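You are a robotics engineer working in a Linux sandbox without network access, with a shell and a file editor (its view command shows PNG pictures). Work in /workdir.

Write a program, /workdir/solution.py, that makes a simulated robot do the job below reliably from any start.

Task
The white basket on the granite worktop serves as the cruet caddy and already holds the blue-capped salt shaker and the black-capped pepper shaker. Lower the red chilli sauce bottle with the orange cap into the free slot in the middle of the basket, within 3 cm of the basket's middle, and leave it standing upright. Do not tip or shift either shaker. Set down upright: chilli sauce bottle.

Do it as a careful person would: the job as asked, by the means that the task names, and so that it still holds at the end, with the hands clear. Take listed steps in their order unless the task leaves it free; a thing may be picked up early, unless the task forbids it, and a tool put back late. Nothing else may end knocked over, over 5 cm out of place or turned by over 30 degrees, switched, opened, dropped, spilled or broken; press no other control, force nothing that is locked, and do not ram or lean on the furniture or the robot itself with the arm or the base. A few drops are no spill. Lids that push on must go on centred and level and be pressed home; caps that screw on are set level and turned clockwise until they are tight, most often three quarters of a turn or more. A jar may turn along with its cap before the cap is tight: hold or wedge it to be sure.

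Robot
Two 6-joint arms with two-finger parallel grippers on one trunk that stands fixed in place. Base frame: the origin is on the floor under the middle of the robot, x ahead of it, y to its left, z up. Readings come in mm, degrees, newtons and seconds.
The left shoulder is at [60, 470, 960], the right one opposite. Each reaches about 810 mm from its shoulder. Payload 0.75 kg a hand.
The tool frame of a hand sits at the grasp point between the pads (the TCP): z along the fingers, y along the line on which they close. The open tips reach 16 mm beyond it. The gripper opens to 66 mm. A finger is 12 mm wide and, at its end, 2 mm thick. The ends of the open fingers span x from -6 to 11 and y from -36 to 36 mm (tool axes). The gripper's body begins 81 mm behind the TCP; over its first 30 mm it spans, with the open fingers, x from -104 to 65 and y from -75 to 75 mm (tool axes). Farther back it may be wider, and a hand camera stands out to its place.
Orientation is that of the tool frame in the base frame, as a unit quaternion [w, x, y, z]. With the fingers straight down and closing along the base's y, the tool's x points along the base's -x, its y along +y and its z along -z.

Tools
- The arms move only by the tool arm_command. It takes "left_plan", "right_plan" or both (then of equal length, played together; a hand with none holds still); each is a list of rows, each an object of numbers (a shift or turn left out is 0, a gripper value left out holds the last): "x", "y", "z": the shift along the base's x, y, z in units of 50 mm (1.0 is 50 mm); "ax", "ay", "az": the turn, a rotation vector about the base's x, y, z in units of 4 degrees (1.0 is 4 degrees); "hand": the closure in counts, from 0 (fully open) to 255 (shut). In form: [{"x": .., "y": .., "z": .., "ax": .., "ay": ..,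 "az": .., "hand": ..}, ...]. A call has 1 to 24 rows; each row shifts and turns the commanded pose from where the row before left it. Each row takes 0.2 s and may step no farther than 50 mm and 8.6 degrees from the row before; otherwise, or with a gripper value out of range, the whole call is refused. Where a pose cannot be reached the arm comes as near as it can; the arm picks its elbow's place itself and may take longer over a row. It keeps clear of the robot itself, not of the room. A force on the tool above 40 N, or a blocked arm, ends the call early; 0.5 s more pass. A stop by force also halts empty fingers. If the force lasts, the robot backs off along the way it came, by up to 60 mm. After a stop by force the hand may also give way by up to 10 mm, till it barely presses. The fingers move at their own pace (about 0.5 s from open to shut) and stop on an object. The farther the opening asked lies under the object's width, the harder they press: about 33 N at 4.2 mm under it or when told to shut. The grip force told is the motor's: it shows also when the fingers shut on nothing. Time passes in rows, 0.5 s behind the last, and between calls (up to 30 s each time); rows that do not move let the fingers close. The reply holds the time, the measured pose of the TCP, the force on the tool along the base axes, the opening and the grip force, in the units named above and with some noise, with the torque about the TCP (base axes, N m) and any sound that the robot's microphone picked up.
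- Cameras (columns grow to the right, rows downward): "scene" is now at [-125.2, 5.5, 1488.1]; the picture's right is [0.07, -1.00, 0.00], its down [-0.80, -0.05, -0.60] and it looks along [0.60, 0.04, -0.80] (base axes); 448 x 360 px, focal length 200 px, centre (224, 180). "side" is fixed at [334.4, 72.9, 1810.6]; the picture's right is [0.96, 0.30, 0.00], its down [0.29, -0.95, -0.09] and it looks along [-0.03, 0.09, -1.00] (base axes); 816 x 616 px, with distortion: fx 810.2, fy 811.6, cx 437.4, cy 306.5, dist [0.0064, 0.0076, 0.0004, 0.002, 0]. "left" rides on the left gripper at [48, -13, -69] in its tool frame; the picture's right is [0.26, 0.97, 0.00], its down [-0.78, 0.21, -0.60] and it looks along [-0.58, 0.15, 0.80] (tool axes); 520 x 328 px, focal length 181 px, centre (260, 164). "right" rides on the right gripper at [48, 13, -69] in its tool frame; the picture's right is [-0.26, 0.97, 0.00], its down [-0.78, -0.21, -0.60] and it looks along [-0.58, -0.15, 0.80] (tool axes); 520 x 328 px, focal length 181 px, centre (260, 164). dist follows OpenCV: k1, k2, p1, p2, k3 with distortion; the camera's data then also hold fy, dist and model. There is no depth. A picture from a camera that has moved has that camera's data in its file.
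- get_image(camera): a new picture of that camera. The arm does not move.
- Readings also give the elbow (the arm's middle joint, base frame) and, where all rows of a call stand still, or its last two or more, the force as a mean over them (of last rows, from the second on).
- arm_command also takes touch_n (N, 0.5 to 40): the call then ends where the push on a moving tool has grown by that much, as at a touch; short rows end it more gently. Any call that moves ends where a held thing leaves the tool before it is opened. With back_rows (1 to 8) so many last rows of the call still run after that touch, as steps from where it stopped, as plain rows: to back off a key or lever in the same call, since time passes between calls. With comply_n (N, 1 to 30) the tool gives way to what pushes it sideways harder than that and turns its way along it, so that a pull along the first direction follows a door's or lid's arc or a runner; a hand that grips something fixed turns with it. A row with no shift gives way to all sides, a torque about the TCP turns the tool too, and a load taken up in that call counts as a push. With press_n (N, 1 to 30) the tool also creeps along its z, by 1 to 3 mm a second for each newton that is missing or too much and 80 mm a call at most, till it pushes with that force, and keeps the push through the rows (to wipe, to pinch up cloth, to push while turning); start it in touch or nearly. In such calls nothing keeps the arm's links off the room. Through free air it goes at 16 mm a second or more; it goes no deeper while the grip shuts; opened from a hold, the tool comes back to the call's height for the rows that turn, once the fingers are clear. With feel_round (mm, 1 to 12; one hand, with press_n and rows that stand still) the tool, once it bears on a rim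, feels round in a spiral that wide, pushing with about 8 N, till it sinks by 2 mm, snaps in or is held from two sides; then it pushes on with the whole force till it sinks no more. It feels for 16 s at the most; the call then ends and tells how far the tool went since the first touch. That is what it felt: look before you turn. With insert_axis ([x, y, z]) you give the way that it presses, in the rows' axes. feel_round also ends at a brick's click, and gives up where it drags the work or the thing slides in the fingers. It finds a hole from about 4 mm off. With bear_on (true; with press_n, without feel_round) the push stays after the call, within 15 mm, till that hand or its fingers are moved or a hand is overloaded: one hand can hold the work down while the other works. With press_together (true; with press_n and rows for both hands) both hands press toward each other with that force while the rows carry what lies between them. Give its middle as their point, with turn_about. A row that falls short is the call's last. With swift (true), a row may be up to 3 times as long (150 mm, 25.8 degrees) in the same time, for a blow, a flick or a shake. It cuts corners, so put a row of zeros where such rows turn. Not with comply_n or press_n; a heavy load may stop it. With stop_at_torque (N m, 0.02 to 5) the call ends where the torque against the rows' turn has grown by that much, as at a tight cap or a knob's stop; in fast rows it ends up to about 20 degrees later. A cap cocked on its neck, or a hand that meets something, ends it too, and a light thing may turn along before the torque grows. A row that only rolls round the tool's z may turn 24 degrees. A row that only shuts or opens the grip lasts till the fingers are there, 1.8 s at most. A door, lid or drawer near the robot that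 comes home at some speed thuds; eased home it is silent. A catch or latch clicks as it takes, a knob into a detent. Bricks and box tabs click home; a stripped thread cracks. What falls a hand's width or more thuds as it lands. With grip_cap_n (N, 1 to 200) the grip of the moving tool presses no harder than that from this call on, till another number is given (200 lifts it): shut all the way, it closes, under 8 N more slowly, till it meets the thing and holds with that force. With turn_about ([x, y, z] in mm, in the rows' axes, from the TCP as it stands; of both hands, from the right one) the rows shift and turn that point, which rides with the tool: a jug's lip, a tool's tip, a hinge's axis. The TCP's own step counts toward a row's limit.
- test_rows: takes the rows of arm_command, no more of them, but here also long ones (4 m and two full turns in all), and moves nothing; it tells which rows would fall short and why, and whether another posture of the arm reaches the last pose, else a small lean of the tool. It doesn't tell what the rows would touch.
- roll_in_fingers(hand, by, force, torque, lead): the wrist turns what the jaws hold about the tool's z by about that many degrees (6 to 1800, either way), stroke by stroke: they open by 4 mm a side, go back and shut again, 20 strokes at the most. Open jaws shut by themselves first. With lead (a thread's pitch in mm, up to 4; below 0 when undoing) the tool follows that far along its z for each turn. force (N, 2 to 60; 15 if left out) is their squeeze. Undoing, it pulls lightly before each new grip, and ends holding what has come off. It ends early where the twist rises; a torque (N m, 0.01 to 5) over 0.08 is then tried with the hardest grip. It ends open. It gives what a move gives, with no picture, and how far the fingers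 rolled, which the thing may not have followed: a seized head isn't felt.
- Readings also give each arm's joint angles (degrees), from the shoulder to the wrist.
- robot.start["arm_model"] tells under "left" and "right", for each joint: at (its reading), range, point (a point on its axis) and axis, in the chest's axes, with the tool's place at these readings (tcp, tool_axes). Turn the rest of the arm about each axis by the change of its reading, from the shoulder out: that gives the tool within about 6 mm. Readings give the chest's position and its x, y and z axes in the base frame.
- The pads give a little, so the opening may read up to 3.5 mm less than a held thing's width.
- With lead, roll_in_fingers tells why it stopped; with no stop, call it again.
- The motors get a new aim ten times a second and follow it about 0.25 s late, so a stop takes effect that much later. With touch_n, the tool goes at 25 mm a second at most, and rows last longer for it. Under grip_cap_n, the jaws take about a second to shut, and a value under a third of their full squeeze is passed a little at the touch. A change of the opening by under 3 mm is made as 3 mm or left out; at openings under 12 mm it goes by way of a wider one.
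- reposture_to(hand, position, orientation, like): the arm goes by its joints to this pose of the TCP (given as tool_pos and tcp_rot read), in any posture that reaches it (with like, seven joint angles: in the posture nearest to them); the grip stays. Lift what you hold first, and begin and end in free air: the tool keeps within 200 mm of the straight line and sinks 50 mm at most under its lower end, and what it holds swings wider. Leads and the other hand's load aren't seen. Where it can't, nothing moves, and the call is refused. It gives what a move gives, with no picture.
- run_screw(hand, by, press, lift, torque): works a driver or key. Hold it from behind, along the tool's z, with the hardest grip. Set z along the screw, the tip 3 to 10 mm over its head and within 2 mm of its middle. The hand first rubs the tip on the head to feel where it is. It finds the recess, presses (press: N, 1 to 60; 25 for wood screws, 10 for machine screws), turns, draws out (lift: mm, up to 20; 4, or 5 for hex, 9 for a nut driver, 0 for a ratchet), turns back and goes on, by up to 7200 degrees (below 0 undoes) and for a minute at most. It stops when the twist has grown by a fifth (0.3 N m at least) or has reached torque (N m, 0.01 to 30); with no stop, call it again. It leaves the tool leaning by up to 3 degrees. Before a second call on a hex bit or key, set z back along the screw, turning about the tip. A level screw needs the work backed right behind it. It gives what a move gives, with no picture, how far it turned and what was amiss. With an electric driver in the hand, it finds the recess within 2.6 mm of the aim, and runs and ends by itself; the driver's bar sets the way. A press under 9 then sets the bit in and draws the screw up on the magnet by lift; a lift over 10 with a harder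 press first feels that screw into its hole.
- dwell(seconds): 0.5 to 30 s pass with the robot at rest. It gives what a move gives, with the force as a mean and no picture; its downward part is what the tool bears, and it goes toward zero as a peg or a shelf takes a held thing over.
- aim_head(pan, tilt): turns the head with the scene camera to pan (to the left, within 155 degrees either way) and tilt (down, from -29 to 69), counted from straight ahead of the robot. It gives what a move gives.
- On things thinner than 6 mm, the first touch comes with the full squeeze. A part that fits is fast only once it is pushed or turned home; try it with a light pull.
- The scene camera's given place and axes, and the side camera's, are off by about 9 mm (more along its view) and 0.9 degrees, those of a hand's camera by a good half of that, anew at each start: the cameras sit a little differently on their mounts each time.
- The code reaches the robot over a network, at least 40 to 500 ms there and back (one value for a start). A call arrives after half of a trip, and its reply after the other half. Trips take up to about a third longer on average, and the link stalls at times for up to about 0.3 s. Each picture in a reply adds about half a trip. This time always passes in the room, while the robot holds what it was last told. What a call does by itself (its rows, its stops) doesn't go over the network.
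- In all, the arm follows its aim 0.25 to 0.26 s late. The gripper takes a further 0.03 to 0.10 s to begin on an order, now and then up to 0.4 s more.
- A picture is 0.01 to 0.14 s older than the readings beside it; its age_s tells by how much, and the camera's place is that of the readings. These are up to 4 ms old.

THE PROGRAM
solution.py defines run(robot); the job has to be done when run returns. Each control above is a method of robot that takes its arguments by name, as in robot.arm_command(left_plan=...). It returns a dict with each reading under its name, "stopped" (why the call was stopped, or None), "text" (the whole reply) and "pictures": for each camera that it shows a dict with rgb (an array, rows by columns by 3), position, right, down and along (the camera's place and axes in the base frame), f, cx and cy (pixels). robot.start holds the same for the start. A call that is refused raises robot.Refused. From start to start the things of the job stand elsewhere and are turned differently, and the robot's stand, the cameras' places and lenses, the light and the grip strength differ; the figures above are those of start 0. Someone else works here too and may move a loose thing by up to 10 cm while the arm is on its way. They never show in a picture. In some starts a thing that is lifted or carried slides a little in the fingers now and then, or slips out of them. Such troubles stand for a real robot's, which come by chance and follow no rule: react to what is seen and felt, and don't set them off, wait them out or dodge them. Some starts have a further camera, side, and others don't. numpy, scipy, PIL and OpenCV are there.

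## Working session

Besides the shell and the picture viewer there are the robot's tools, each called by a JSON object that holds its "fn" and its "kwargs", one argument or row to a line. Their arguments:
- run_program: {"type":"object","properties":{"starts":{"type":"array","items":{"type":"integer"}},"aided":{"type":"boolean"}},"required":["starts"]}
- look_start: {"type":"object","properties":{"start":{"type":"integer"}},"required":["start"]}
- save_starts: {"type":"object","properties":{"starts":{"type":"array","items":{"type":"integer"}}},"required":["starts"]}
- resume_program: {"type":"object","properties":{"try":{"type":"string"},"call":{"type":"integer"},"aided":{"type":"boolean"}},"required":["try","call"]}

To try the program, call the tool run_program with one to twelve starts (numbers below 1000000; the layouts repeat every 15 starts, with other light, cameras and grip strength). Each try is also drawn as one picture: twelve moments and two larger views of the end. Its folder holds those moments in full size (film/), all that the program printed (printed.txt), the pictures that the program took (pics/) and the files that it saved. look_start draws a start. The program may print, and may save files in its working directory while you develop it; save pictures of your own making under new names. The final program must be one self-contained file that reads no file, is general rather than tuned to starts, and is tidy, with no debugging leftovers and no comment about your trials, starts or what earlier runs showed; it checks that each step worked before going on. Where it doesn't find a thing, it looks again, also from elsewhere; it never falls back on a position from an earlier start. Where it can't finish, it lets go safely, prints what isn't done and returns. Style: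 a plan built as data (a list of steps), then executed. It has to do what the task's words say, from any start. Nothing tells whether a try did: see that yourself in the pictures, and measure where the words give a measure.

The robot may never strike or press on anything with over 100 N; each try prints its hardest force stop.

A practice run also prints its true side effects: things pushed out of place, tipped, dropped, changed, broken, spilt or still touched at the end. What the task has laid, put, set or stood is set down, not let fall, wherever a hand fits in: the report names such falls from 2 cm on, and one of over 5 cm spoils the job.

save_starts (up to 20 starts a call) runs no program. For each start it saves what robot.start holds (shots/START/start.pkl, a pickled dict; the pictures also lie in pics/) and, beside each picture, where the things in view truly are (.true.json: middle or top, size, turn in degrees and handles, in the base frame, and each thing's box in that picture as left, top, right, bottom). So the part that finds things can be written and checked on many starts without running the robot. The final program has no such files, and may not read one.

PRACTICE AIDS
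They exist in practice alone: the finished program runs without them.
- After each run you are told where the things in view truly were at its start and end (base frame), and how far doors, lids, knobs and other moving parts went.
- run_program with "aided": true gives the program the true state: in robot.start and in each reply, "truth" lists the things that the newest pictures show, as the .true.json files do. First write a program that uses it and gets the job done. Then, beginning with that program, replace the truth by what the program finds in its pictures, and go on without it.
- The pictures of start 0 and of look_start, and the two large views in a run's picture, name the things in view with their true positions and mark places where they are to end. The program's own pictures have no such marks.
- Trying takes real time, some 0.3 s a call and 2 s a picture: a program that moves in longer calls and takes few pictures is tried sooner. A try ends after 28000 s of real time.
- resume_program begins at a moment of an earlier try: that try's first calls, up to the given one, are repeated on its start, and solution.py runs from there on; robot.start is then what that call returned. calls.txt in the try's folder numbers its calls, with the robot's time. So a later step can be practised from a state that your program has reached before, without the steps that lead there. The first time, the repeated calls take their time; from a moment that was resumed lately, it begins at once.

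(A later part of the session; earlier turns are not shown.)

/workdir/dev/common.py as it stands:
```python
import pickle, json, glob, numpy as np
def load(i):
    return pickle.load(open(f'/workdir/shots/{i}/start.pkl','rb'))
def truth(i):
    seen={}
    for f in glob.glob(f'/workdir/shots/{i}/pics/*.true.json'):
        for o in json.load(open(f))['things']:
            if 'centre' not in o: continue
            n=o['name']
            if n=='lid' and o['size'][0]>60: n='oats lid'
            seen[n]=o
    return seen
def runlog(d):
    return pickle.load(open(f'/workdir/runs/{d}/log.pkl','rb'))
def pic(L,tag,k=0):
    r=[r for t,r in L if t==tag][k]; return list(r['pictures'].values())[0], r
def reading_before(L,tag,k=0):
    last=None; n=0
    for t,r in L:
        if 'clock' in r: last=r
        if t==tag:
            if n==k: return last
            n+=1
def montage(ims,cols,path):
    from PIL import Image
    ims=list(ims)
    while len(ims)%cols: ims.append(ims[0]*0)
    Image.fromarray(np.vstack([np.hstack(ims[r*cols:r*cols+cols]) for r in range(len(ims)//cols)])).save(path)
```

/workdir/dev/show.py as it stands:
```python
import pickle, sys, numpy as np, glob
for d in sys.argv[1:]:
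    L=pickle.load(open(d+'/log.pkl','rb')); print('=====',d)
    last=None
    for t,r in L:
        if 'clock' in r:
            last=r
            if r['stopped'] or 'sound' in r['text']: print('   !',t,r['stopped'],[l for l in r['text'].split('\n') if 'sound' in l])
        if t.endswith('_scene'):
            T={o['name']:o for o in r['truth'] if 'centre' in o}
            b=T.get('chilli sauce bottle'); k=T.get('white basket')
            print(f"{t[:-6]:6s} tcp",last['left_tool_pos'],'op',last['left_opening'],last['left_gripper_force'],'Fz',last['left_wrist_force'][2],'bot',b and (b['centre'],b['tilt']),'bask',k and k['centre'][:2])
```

View /workdir/dev/m.png

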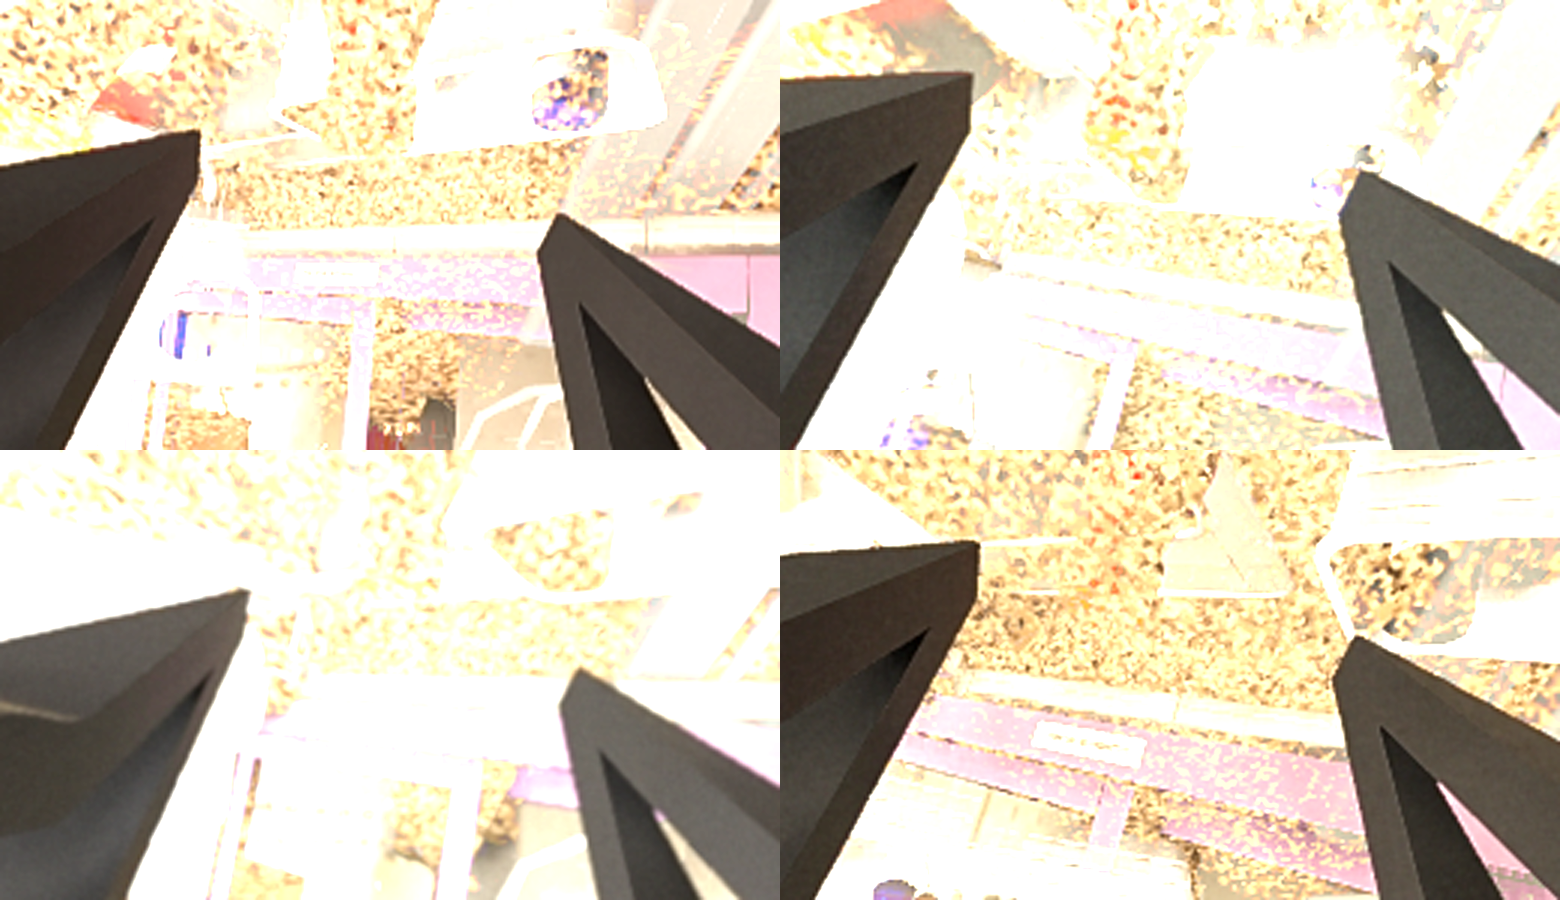

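```bash
cd /workdir; cat > dev/vis0.py <<'EOF'
import numpy as np, cv2
from scipy.ndimage import map_coordinates
from scipy.spatial.transform import Rotation as Rot
def unit(v): return v/np.linalg.norm(v,axis=-1,keepdims=True)
def turn(v): return Rot.from_rotvec(v).as_matrix()
def qmat(q): return Rot.from_quat([q[1],q[2],q[3],q[0]]).as_matrix()
def ramp(x,a,b): return np.clip((x-a)/(b-a),0,1)
class View:
    def __init__(s,p):
        s.rgb=np.asarray(p['rgb'],np.float32); s.eye=np.array(p['position'],float)
        s.axes=np.array([p['right'],p['down'],p['along']],float); s.f=p['f']; s.c=np.array([p['cx'],p['cy']])-0.5
    def project(s,P):
        d=(P-s.eye)@s.axes.T
        return s.c+s.f*d[...,:2]/np.maximum(d[...,2:],1)
    def to_tool(s,r,hand='left'):
        R=qmat(r[hand+'_tcp_rot']); s.eye=R.T@(s.eye-r[hand+'_tool_pos']); s.axes=s.axes@R; return s
def sample(cue,uv,fill=np.nan):
    return map_coordinates(cue,[uv[...,1],uv[...,0]],order=1,cval=fill)
def edges(cue,uv,n,w,k=2.0):
    step=0.5; m=int(k/step); t=np.arange(-w-k,w+k+0.01,step)
    p=sample(cue,uv[:,None]+t[None,:,None]*n[:,None])
    tri=np.arange(1,m+1)/1.0; tri=np.minimum(tri,tri[::-1]*2); tri/=tri.sum()
    ker=np.r_[tri[::-1],0,-tri]
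    resp=np.nan_to_num(np.lib.stride_tricks.sliding_window_view(p,len(ker),axis=1)@ker)
    t=t[m:-m]
    j=np.clip(np.argmax(resp*np.exp(-0.25*(t/w)**2),1),1,len(t)-2); i=np.arange(len(uv))
    a,b,c=resp[i,j-1],resp[i,j],resp[i,j+1]
    sub=np.clip(0.5*(a-c)/np.minimum(a-2*b+c,-1e-6),-1,1)
    return t[j]+sub*step,np.maximum(b,0)
EOF
cat > dev/fing.py <<'EOF'
import sys; sys.path.insert(0,'/workdir/dev')
from common import *; from vis0 import *
from scipy.optimize import least_squares
def model(m):
    xa,ya,xb,sx,ox,oy=m; pts=[];dirs=[]
    for s in(-1,1):
        A=np.array([xa,s*ya,16]);B=np.array([xb,s*33,16])
        for t in np.linspace(1,34,16): pts.append(A+t*np.array([ox,s*oy,-1])); dirs.append(s*np.array([ox,s*oy,-1.]))
        for t in np.linspace(.15,.85,6): pts.append(A+(B-A)*t); dirs.append(s*(A-B))
        for t in np.linspace(1,40,16): pts.append(B+t*np.array([sx,0,-1])); dirs.append(-s*np.array([sx,0,-1.]))
    return np.array(pts),unit(np.array(dirs))
def mv(o,P): return P@turn(np.radians(o[3:])).T+o[:3]
def pr(v,o,P):
    return v.project(mv(o,P-v.eye)+v.eye)
def norm(v,o,P,D):
    t=unit(pr(v,o,P+D)-pr(v,o,P)); return np.c_[t[:,1],-t[:,0]]
data=[]
for i in range(1,13):
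    L=runlog(f'004_start{i}'); v=View(L[0][1]['pictures']['left']).to_tool(L[0][1])
    g=np.max([L[0][1]['pictures']['left']['rgb']]+[pic(L,t)[0]['rgb'] for t in('park_left','look_left','back_left')],0).max(2).astype(np.float32)
    data.append((v,1-ramp(g,30,160)))
print(np.round([d[0].eye for d in data[:4]],1))
m=np.array([6,33.5,-5,-.25,.25,.35]); O=np.zeros((len(data),6))
P,D=model(m)
g=np.stack(np.meshgrid(*[np.arange(-14,14.1,1.5)]*3),-1).reshape(-1,3)
for k,(v,c) in enumerate(data):
    n=norm(v,O[k],P,D); uv=v.project(P[None]+g[:,None])
    s=(sample(c,uv-3*n,0)-sample(c,uv+3*n,0)).mean(1); O[k,:3]=g[s.argmax()]
for w in (12,8,6,4,3,2,2):
    P,D=model(m); obs=[]
    for k,(v,c) in enumerate(data):
        n=norm(v,O[k],P,D); uv=pr(v,O[k],P); d,s=edges(c,uv,n,w); obs.append((uv+d[:,None]*n,n,ramp(s,.15,.4)))
    def res(x):
        P,_=model(x[:6]); Ox=x[6:].reshape(-1,6)
        return np.concatenate([((pr(v,o,P)-q)*n).sum(1)*s/.4 for (v,_),o,(q,n,s) in zip(data,Ox,obs)]+[(Ox/[4,4,4,.35,.35,.35]).ravel(),(x[:3]-[6,33.5,-6])/1.0])
    r=least_squares(res,np.r_[m,O.ravel()],loss='soft_l1'); m=r.x[:6]; O=r.x[6:].reshape(-1,6)
    print(w,np.round(m,3),np.median(np.abs(r.fun[:len(P)*len(data)]))*.4)
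print(np.round(O,1)); print(O.mean(0).round(2),O.std(0).round(2))
pickle.dump(O,open('/workdir/dev/camoff.pkl','wb'))
ims=[]
for k in (0,2,5,10):
    v,c=data[k]; im=cv2.resize((np.dstack([1-c]*3)*200).astype(np.uint8),None,fx=2,fy=2)
    for u in pr(v,O[k],model(m)[0]): cv2.circle(im,tuple(np.round(u*2+.5).astype(int)),2,(255,0,0),-1)
    ims.append(im[140:560,140:900])
montage(ims,2,'/workdir/dev/m.png')
EOF
python3 dev/fing.py
```

```text
[[ 47.2 -12.  -69.8]
 [ 46.7 -12.  -69.8]
 [ 47.7 -13.8 -69.6]
 [ 47.1 -11.9 -69.6]]
12 [ 6.281 32.635 -3.96  -0.165  0.276  0.199] 0.12652516288720778
8 [ 6.195 32.926 -3.837 -0.172  0.277  0.213] 0.13038827892188073
6 [ 6.197 32.911 -3.867 -0.172  0.277  0.216] 0.12854727245991657
4 [ 6.197 32.911 -3.865 -0.172  0.277  0.216] 0.1295028131273735
3 [ 6.197 32.911 -3.865 -0.172  0.277  0.216] 0.1295346841989274
2 [ 6.197 32.911 -3.865 -0.172  0.277  0.216] 0.1295230698196496
2 [ 6.197 32.911 -3.865 -0.172  0.277  0.216] 0.12952552262444672
[[-3.6 -2.9  2.  -1.1 -0.7 -0.9]
 [ 3.7 -2.6 -6.3 -1.8  0.7 -0.9]
 [ 5.9 -4.8 -1.8 -0.8  0.5 -0.5]
 [-0.3 -8.3  1.  -0.5  0.2 -0.4]
 [ 4.6 -4.5  0.6 -1.6  0.7 -0.4]
 [-5.4  2.4  8.7 -2.6 -1.  -1.2]
 [ 2.2 -2.   3.1 -2.3  0.5 -1. ]
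 [ 2.7 -5.3 -5.6 -1.2 -0.2 -0.7]
 [ 3.4 -5.  -1.3 -2.1 -0.1  0.4]
 [ 1.7 -3.6 -3.8 -1.6  0.2 -0.4]
 [ 4.3 -2.7  0.3 -1.1 -0.2 -0.3]
 [ 5.5 -6.4 -8.7 -1.2 -0.4 -0.3]]
[ 2.06 -3.82 -0.98 -1.49  0.02 -0.54] [3.37 2.54 4.51 0.59 0.53 0.42]
```

View /workdir/dev/m.png

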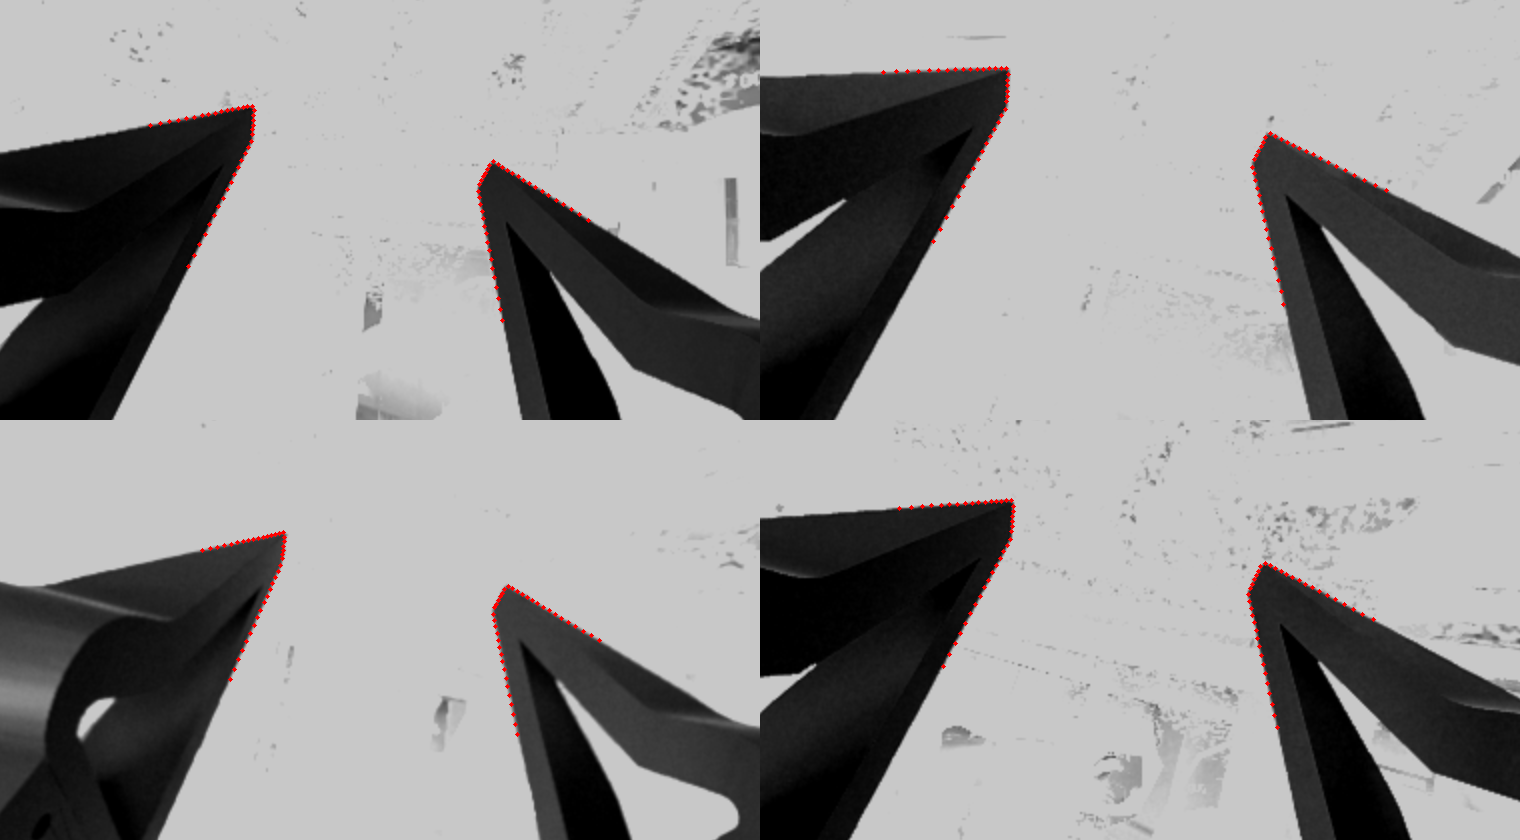

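```bash
cd /workdir; sed -e 's/xa,ya,xb,sx,ox,oy=m/xa,ya,xb,sx,ox,oy,sy=m/; s/np.array(\[sx,0,-1\])/np.array([sx,s*sy,-1])/; s/np.array(\[sx,0,-1.\])/np.array([sx,s*sy,-1.])/; s/m=np.array(\[6,33.5,-5,-.25,.25,.35\])/m=np.array([6,33.5,-5,-.2,.25,.25,0])/; s/x\[:6\]/x[:7]/g; s/x\[6:\]/x[7:]/g' dev/fing.py > dev/fing2.py; python3 dev/fing2.py | tail -15
python3 -c "
import sys; sys.path.insert(0,'dev')
from common import *; from vis0 import *
for i in (1,3,4):
    L=runlog(f'004_start{i}')
    for t in ('park_left','look_left','in_left','over_left'):
        v=View(pic(L,t)[0]).to_tool(reading_before(L,t)); print(i,t,v.eye.round(1),v.axes.round(3).ravel())
"
```

```text
2 [ 6.203 33.026 -3.734 -0.344  0.218  0.403  0.09 ] 0.11153987754667778
2 [ 6.203 33.026 -3.734 -0.344  0.218  0.403  0.09 ] 0.11144077028918385
[[-4.2  0.8  1.   0.6 -0.1 -0.1]
 [ 4.4  0.9 -6.7 -0.   0.4 -0.2]
 [ 6.9 -2.  -1.8  0.6 -0.   0.1]
 [-0.8 -7.1  0.9  0.1  0.4 -0.1]
 [ 5.2 -1.8  0.6 -0.3  0.4  0.1]
 [-5.9  7.4  7.3 -0.1 -0.4  0.1]
 [ 3.   2.2  2.6 -0.3  0.2 -0.2]
 [ 2.7 -2.9 -6.1  0.  -0.2 -0.2]
 [ 3.5 -2.3 -1.6 -0.8 -0.1  1. ]
 [ 1.7 -0.6 -4.5 -0.1  0.3  0.3]
 [ 4.8  0.3  0.1  0.4 -0.4  0.3]
 [ 5.7 -4.  -9.1 -0.1 -0.4  0.2]]
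[ 2.26 -0.75 -1.44 -0.01  0.02  0.11] [3.8  3.46 4.36 0.38 0.29 0.32]
1 park_left [ 47.  -12.2 -69.7] [ 0.256  0.967 -0.002 -0.776  0.205 -0.596 -0.576  0.154  0.803]
1 look_left [ 47.8 -11.6 -69.5] [ 0.255  0.967 -0.002 -0.776  0.204 -0.597 -0.577  0.154  0.802]
1 in_left [ 47.4 -11.8 -69.6] [ 0.256  0.967 -0.002 -0.776  0.205 -0.596 -0.576  0.155  0.803]
1 over_left [ 47.4 -11.9 -69.8] [ 0.254  0.967 -0.001 -0.777  0.204 -0.596 -0.576  0.152  0.803]
3 park_left [ 48.1 -13.4 -69.7] [ 0.257  0.966  0.    -0.775  0.206 -0.598 -0.578  0.153  0.802]
3 look_left [ 47.1 -13.9 -68.4] [ 0.258  0.966  0.    -0.773  0.206 -0.599 -0.579  0.154  0.8  ]
3 in_left [ 47.1 -13.3 -69.3] [ 0.256  0.967  0.001 -0.774  0.206 -0.598 -0.579  0.152  0.801]
3 over_left [ 47.1 -13.5 -69.2] [ 0.256  0.967 -0.001 -0.776  0.205 -0.596 -0.576  0.153  0.803]
4 park_left [ 47.4 -12.  -69.6] [ 0.257  0.967  0.    -0.776  0.207 -0.596 -0.576  0.153  0.803]
4 look_left [ 47.4 -11.9 -69.8] [ 0.258  0.966 -0.001 -0.775  0.207 -0.597 -0.577  0.155  0.802]
4 in_left [ 47.6 -11.6 -69.8] [ 0.258  0.966 -0.001 -0.775  0.206 -0.598 -0.578  0.155  0.801]
4 over_left [ 47.5 -11.8 -69.5] [ 0.257  0.966  0.    -0.775  0.206 -0.598 -0.578  0.153  0.802]
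```

```bash
cd /workdir; sed -i 's/(x\[:3\]-\[6,33.5,-6\])\/1.0/(x[:3]-[7.4,33,-2.5])\/0.1/' dev/fing2.py; python3 dev/fing2.py | tail -15 | sed -n '1p;15p'
cat > dev/prof.py <<'EOF'
import sys; sys.path.insert(0,'/workdir/dev')
from common import *; from vis0 import *
from scipy.optimize import least_squares
H=np.array([0,4,20,40,60,80,90,100,106,112,118,124,130,136,142,147,151.0]); R0=np.array([21,24,24,24,24,24,24,24,23.6,22.6,21.2,19.4,17.4,15.4,14,13.4,13.4])
def rings(R,top):
    h=np.r_[np.arange(0,151,3.),151]; r=np.interp(h,H,R)
    hc,rc,h0,rk=top
    return np.r_[h,hc,hc+1.2,hc+1.3,h0-.1,h0,159,163,167,170,171],np.r_[r,rc,rc,13.4,13.4,rk,rk,rk,rk,rk,rk-1]
ANG=np.linspace(0,2*np.pi,48,endpoint=False)
def verts(h,r): return np.stack([r[:,None]*np.cos(ANG),r[:,None]*np.sin(ANG),h[:,None]+0*ANG],-1)
def outline(uv):
    lo=uv.reshape(-1,2).min(0); span=np.ptp(uv.reshape(-1,2),axis=0); k=600/span.max(); q=(uv-lo)*k+12
    mask=np.zeros((int(span[1]*k)+25,int(span[0]*k)+25),np.uint8)
    for a,b in zip(q,q[1:]): cv2.fillConvexPoly(mask,cv2.convexHull(np.round(np.r_[a,b]*16).astype(np.int32)),1,shift=4)
    soft=cv2.GaussianBlur(mask.astype(np.float32),(0,0),2.5); q=q.reshape(-1,2)
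    idx=np.flatnonzero(sample(soft,q,0)<0.68)
    idx=idx[np.argsort(sample(soft,q[idx],0))]
    idx=idx[np.unique((q[idx]//8).astype(int),axis=0,return_index=True)[1]]
    n=np.c_[sample(soft,q[idx]-[1,0])-sample(soft,q[idx]+[1,0]),sample(soft,q[idx]-[0,1])-sample(soft,q[idx]+[0,1])]
    return idx,unit(n+1e-9)
def cue(rgb):
    r,g,b=np.moveaxis(rgb,2,0)
    return ramp((r-b)/(r+25),.40,.72)*(1-ramp(g/(r+5),.62,.75))
def place(p,P): return (P-[0,0,150])@turn(np.radians([p[3],p[4],0])).T+p[:3]
O=pickle.load(open('/workdir/dev/camoff.pkl','rb'))
data=[];X=[]
R=R0.copy(); top=np.array([151.5,16.3,155,16])
for i in range(1,13):
    L=runlog(f'004_start{i}')
    for t in('look_left','near_left','in_left'):
        p,r=pic(L,t); v=View(p); c=cue(v.rgb)
        b=[o for o in r['truth'] if o['name'].startswith('chilli')][0]['centre']
        x=np.array([b[0],b[1],1030,0,0.]); V=verts(*rings(R,top))
        idx,n=outline(v.project(place(x,V))); P=V.reshape(-1,3)[idx]
        best=(-9,)
        g=np.stack(np.meshgrid(*[np.arange(-20,20.1,4)]*3),-1).reshape(-1,3)
        for a in(-8,-4,0,4,8):
            w=np.cross([0,0,1],v.axes[0])*a; y=x+[0,0,0,w[0],w[1]]
            uv=v.project(place(y,P)[None]+g[:,None]); s=np.nan_to_num(sample(c,uv-3*n)-sample(c,uv+3*n)).mean(1)
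            if s.max()>best[0]: best=(s.max(),y+np.r_[g[s.argmax()],0,0])
        data.append((v,c,i,t)); X.append(best[1])
X=np.array(X)
for it,w in enumerate((10,6,4,3,2,2,2)):
    V=verts(*rings(R,top)); obs=[]
    for (v,c,_,_),x in zip(data,X):
        uv=v.project(place(x,V)); idx,n=outline(uv); uv=uv.reshape(-1,2)[idx]; d,s=edges(c,uv,n,w); obs.append((idx,uv+d[:,None]*n,n,ramp(s,.15,.5)))
    def one(k,x,V):
        idx,q,n,s=obs[k]; return np.r_[((data[k][0].project(place(x,V.reshape(-1,3)[idx]))-q)*n).sum(1)*s/.5,x[3:]/4]
    for k in range(len(X)): X[k]=least_squares(lambda x:one(k,x,V),X[k],loss='cauchy',f_scale=max(1,w/2)).x
    if it>=1:
        N=len(R)+4
        def res(z):
            V=verts(*rings(z[:N-4],z[N-4:N]))
            return np.concatenate([one(k,x,V) for k,x in enumerate(z[N:].reshape(-1,5))]+[(z[:N-4]-R0)/np.where((H>5)&(H<91),.01,2),(z[N-4:N]-[151.5,16.3,155,16])/[1,1,.5,.05]])
        r=least_squares(res,np.r_[R,top,X.ravel()],loss='cauchy',max_nfev=5); R=r.x[:N-4]; top=r.x[N-4:N]; X=r.x[N:].reshape(-1,5)
        print(w,R.round(1),top.round(1),np.median(abs(r.fun))*.5)
for (v,c,i,t),x in zip(data,X):
    b=truth(i)['chilli sauce bottle']['centre']; print(i,t[:4],(x-[b[0],b[1],1030,0,0]).round(1),end=' | ' if t[0]!='i' else '\n')
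ims=[]
for k in (0,1,2,6,7,8,15,16,17,30,31,32):
    v,c,_,_=data[k]; im=cv2.resize(v.rgb.astype(np.uint8),None,fx=2,fy=2); uv=v.project(place(X[k],V)); idx,n=outline(uv)
    for u in uv.reshape(-1,2)[idx]: cv2.circle(im,tuple(np.round(u*2+.5).astype(int)),1,(0,255,255),-1)
    ims.append(im[:500,390:680])
montage(ims,6,'/workdir/dev/m.png')
EOF
time python3 dev/prof.py
```

```text
2 [ 7.42  33.022 -2.513 -0.344  0.217  0.403  0.089] 0.11098909068003003
[ 1.06 -0.75 -1.44 -0.    0.01  0.11] [3.8  3.46 4.36 0.38 0.29 0.32]
6 [19.8 21.  24.  24.  24.  24.  24.  23.6 23.5 21.9 20.3 17.7 17.1 15.3
 13.5 12.7 16.1] [150.4  15.4 156.   16.1] 0.22327658576030224
4 [20.4 23.5 24.  24.  24.  24.2 24.  23.5 23.5 21.9 20.3 18.6 16.9 15.3
 13.5 12.6 15.7] [149.7  15.5 156.1  16.1] 0.16034724770577158
3 [18.6 21.9 24.  24.  24.  24.2 24.  23.6 23.6 22.  20.1 18.6 16.9 15.3
 13.6 12.6 15.7] [150.2  15.4 156.1  16.2] 0.16015802273848584
2 [15.2 22.5 24.  24.  24.  24.2 24.  23.6 23.6 22.  20.2 18.6 16.9 15.3
 13.6 12.5 15.8] [149.9  15.4 156.2  16.2] 0.14069761459068267
2 [15.2 22.5 24.  24.  24.  24.2 24.  23.6 23.6 22.  20.2 18.6 16.9 15.3
 13.6 12.5 15.8] [149.9  15.4 156.2  16.2] 0.1453434461472161
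2 [327.1  21.8  24.   24.   24.   24.2  24.   23.6  23.6  21.9  20.2  18.6
  16.9  15.3  13.7  12.4  15.8] [149.8  15.2 156.1  16.3] 0.14474039021764695
1 look [ 6.6 -5.7 -2.3 -2.   8.4] | 1 near [ 9.7  1.2 -0.6 -2.7  7.7] | 1 in_l [10.5  3.6  1.6 -3.4  6.8]
2 look [ -0.4   4.  -11.3   1.2   7.5] | 2 near [ 5.7  7.4 -7.8  2.6  9.2] | 2 in_l [ 4.  14.  -1.8 -0.5  6.5]
3 look [  4.2 -12.7   4.7   4.3  -3.2] | 3 near [ -4.4 -13.8   4.4   5.9  -0.8] | 3 in_l [-10.4  -9.5   3.9   2.5  -4.2]
4 look [ 15.5 -14.  -18.   -1.5  -4.3] | 4 near [  6.4 -12.4  -8.6   4.1   0.4] | 4 in_l [  3.3 -11.4  -4.8   6.    2. ]
5 look [ 1.7 -5.8  0.4  0.6 -0.6] | 5 near [ 0.4 -8.9 -1.1  3.7  2.8] | 5 in_l [-4.9 -6.2  1.   1.   0.6]
6 look [ 25.8 -14.5  -5.5   2.3   4.8] | 6 near [22.5 -7.9 -1.5  1.1  3.4] | 6 in_l [20.4 -3.7  1.6  0.5  3.4]
7 look [10.6 -1.7 -6.  -0.4  5.1] | 7 near [ 7.2 -0.4 -3.9 -1.6  3.9] | 7 in_l [ 6.1 -1.4 -2.7 -1.2  4.7]
8 look [  8.3  -1.3 -13.1  -0.9   3.8] | 8 near [ 6.   4.3 -5.8 -0.2  4. ] | 8 in_l [ 5.   6.5 -0.1 -0.5  4.4]
9 look [ 11.2  -7.4 -11.7   2.9  -0.5] | 9 near [ 6.4 -6.7 -6.5  6.9  4.2] | 9 in_l [ 1.1 -2.8 -2.3  4.   0.6]
10 look [ 3.8 -7.2  3.7  2.6  1.7] | 10 near [ 0.8 -4.2  5.   3.   2.4] | 10 in_l [-2.3 -0.9  6.5  1.  -0.2]
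11 look [ -1.9 -14.    7.2   4.3  -3.8] | 11 near [ -8.5 -12.2   4.8   3.2  -4.9] | 11 in_l [-10.8 -11.1   2.4   2.7  -5.4]
12 look [ 10.8 -12.9  -2.   -4.  -10.4] | 12 near [  2.1 -10.1   3.   -7.9  -7.5] | 12 in_l [-7.7 -3.4  6.4  1.9 -0.7]
real	0m15.126s
user	0m19.904s
sys	0m0.424s
```

View /workdir/dev/m.png

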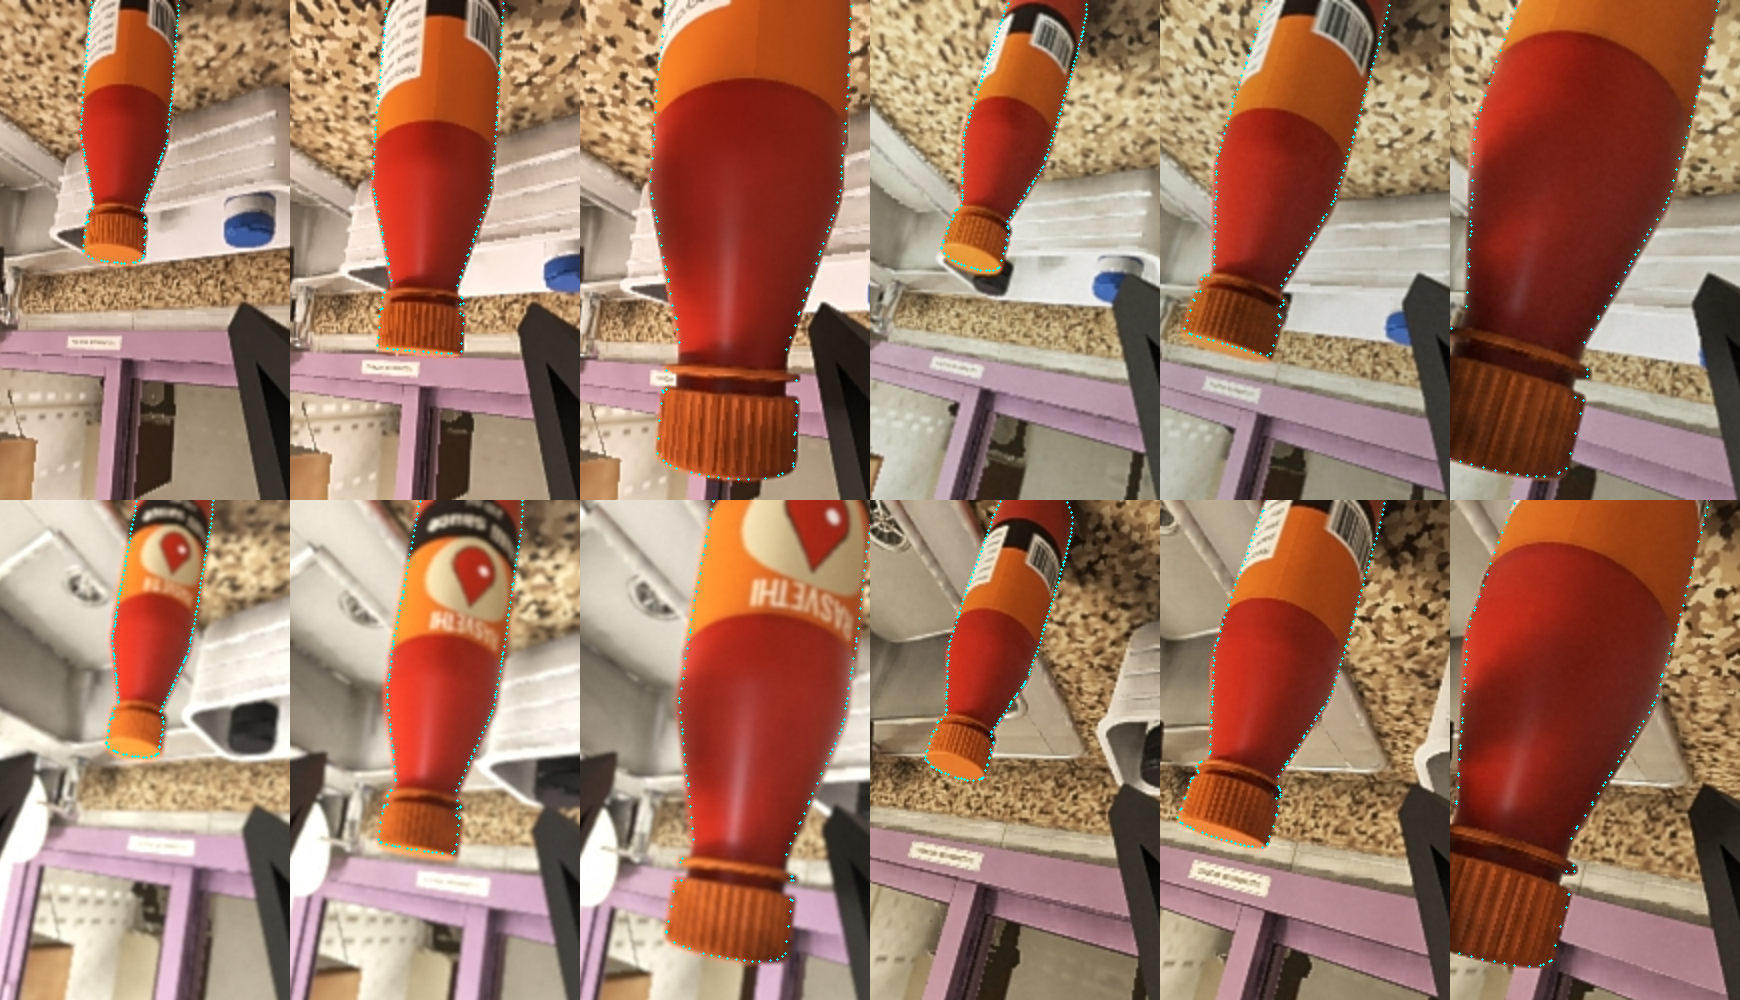

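```bash
cd /workdir; for i in 1 2 3 5 8 9 10 11 12; do python3 dev/show.py runs/004_start$i | grep -E "^(touch)|! touch" | cut -c1-125 | tr '\n' ' ' | sed 's/(left hand).*commanded pose[^t]*//' | cut -c1-200; echo; done; python3 -c "
import sys; sys.path.insert(0,'dev')
from common import *; from vis0 import *
out=[]
for i in (1,2,11,12):
    L=runlog(f'004_start{i}'); k=truth(i)['white basket']['centre']
    for t in ('park','look','in','lift','over','back'):
        v=View(pic(L,t+'_scene')[0]); u=v.project(np.array(k)+[-30,0,70]).astype(int)
        out.append(cv2.resize(v.rgb[u[1]-55:u[1]+75,u[0]-60:u[0]+50].astype(np.uint8),None,fx=2.5,fy=2.5,interpolation=cv2.INTER_CUBIC))
montage(out,6,'dev/m.png')
"
```

```text
touch  tcp [561.6, 146.7, 1027.3] op 31.9 29.4 Fz 6.3 bot ([555.0, 144.0, 969.0], 4) bask [563.0, 145.0] 

   ! touch stopped in row 8 touch  tcp [463.9, 196.3, 1035.4] op 24.8 31.4 Fz -4.0 bot ([456.0, 197.0, 969.0], 6) bask [462.0, 195.0] 

   ! touch stopped in row 8 touch  tcp [524.0, 143.9, 1032.7] op 34.6 32.3 Fz -1.3 bot ([526.0, 151.0, 969.0], 7) bask [526.0, 145.0] 

   ! touch stopped in row 10 touch  tcp [478.6, 193.8, 1025.1] op 39.2 19.5 Fz -3.1 bot ([482.0, 197.0, 968.0], 2) bask [478.0, 195.0] 

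   ! touch stopped in row 9 touch  tcp [542.2, 193.2, 1028.1] op 31.9 32.2 Fz -2.6 bot ([536.0, 190.0, 969.0], 3) bask [542.0, 195.0] 

   ! touch stopped in row 9 touch  tcp [546.1, 196.5, 1035.6] op 26.9 32.4 Fz -3.5 bot ([541.0, 198.0, 969.0], 4) bask [548.0, 195.0] 

   ! touch stopped in row 9 touch  tcp [501.4, 143.8, 1033.7] op 31.7 20.5 Fz -3.0 bot ([498.0, 147.0, 969.0], 4) bask [501.0, 145.0] 

touch  tcp [636.4, 221.8, 1028.3] op 39.0 32.6 Fz 4.9 bot ([640.0, 227.0, 969.0], 5) bask [639.0, 221.0] 

   ! touch stopped in row 7 touch  tcp [537.9, 244.0, 1040.2] op 25.7 21.7 Fz -3.6 bot ([532.0, 248.0, 969.0], 4) bask [539.0, 245.0] 
```

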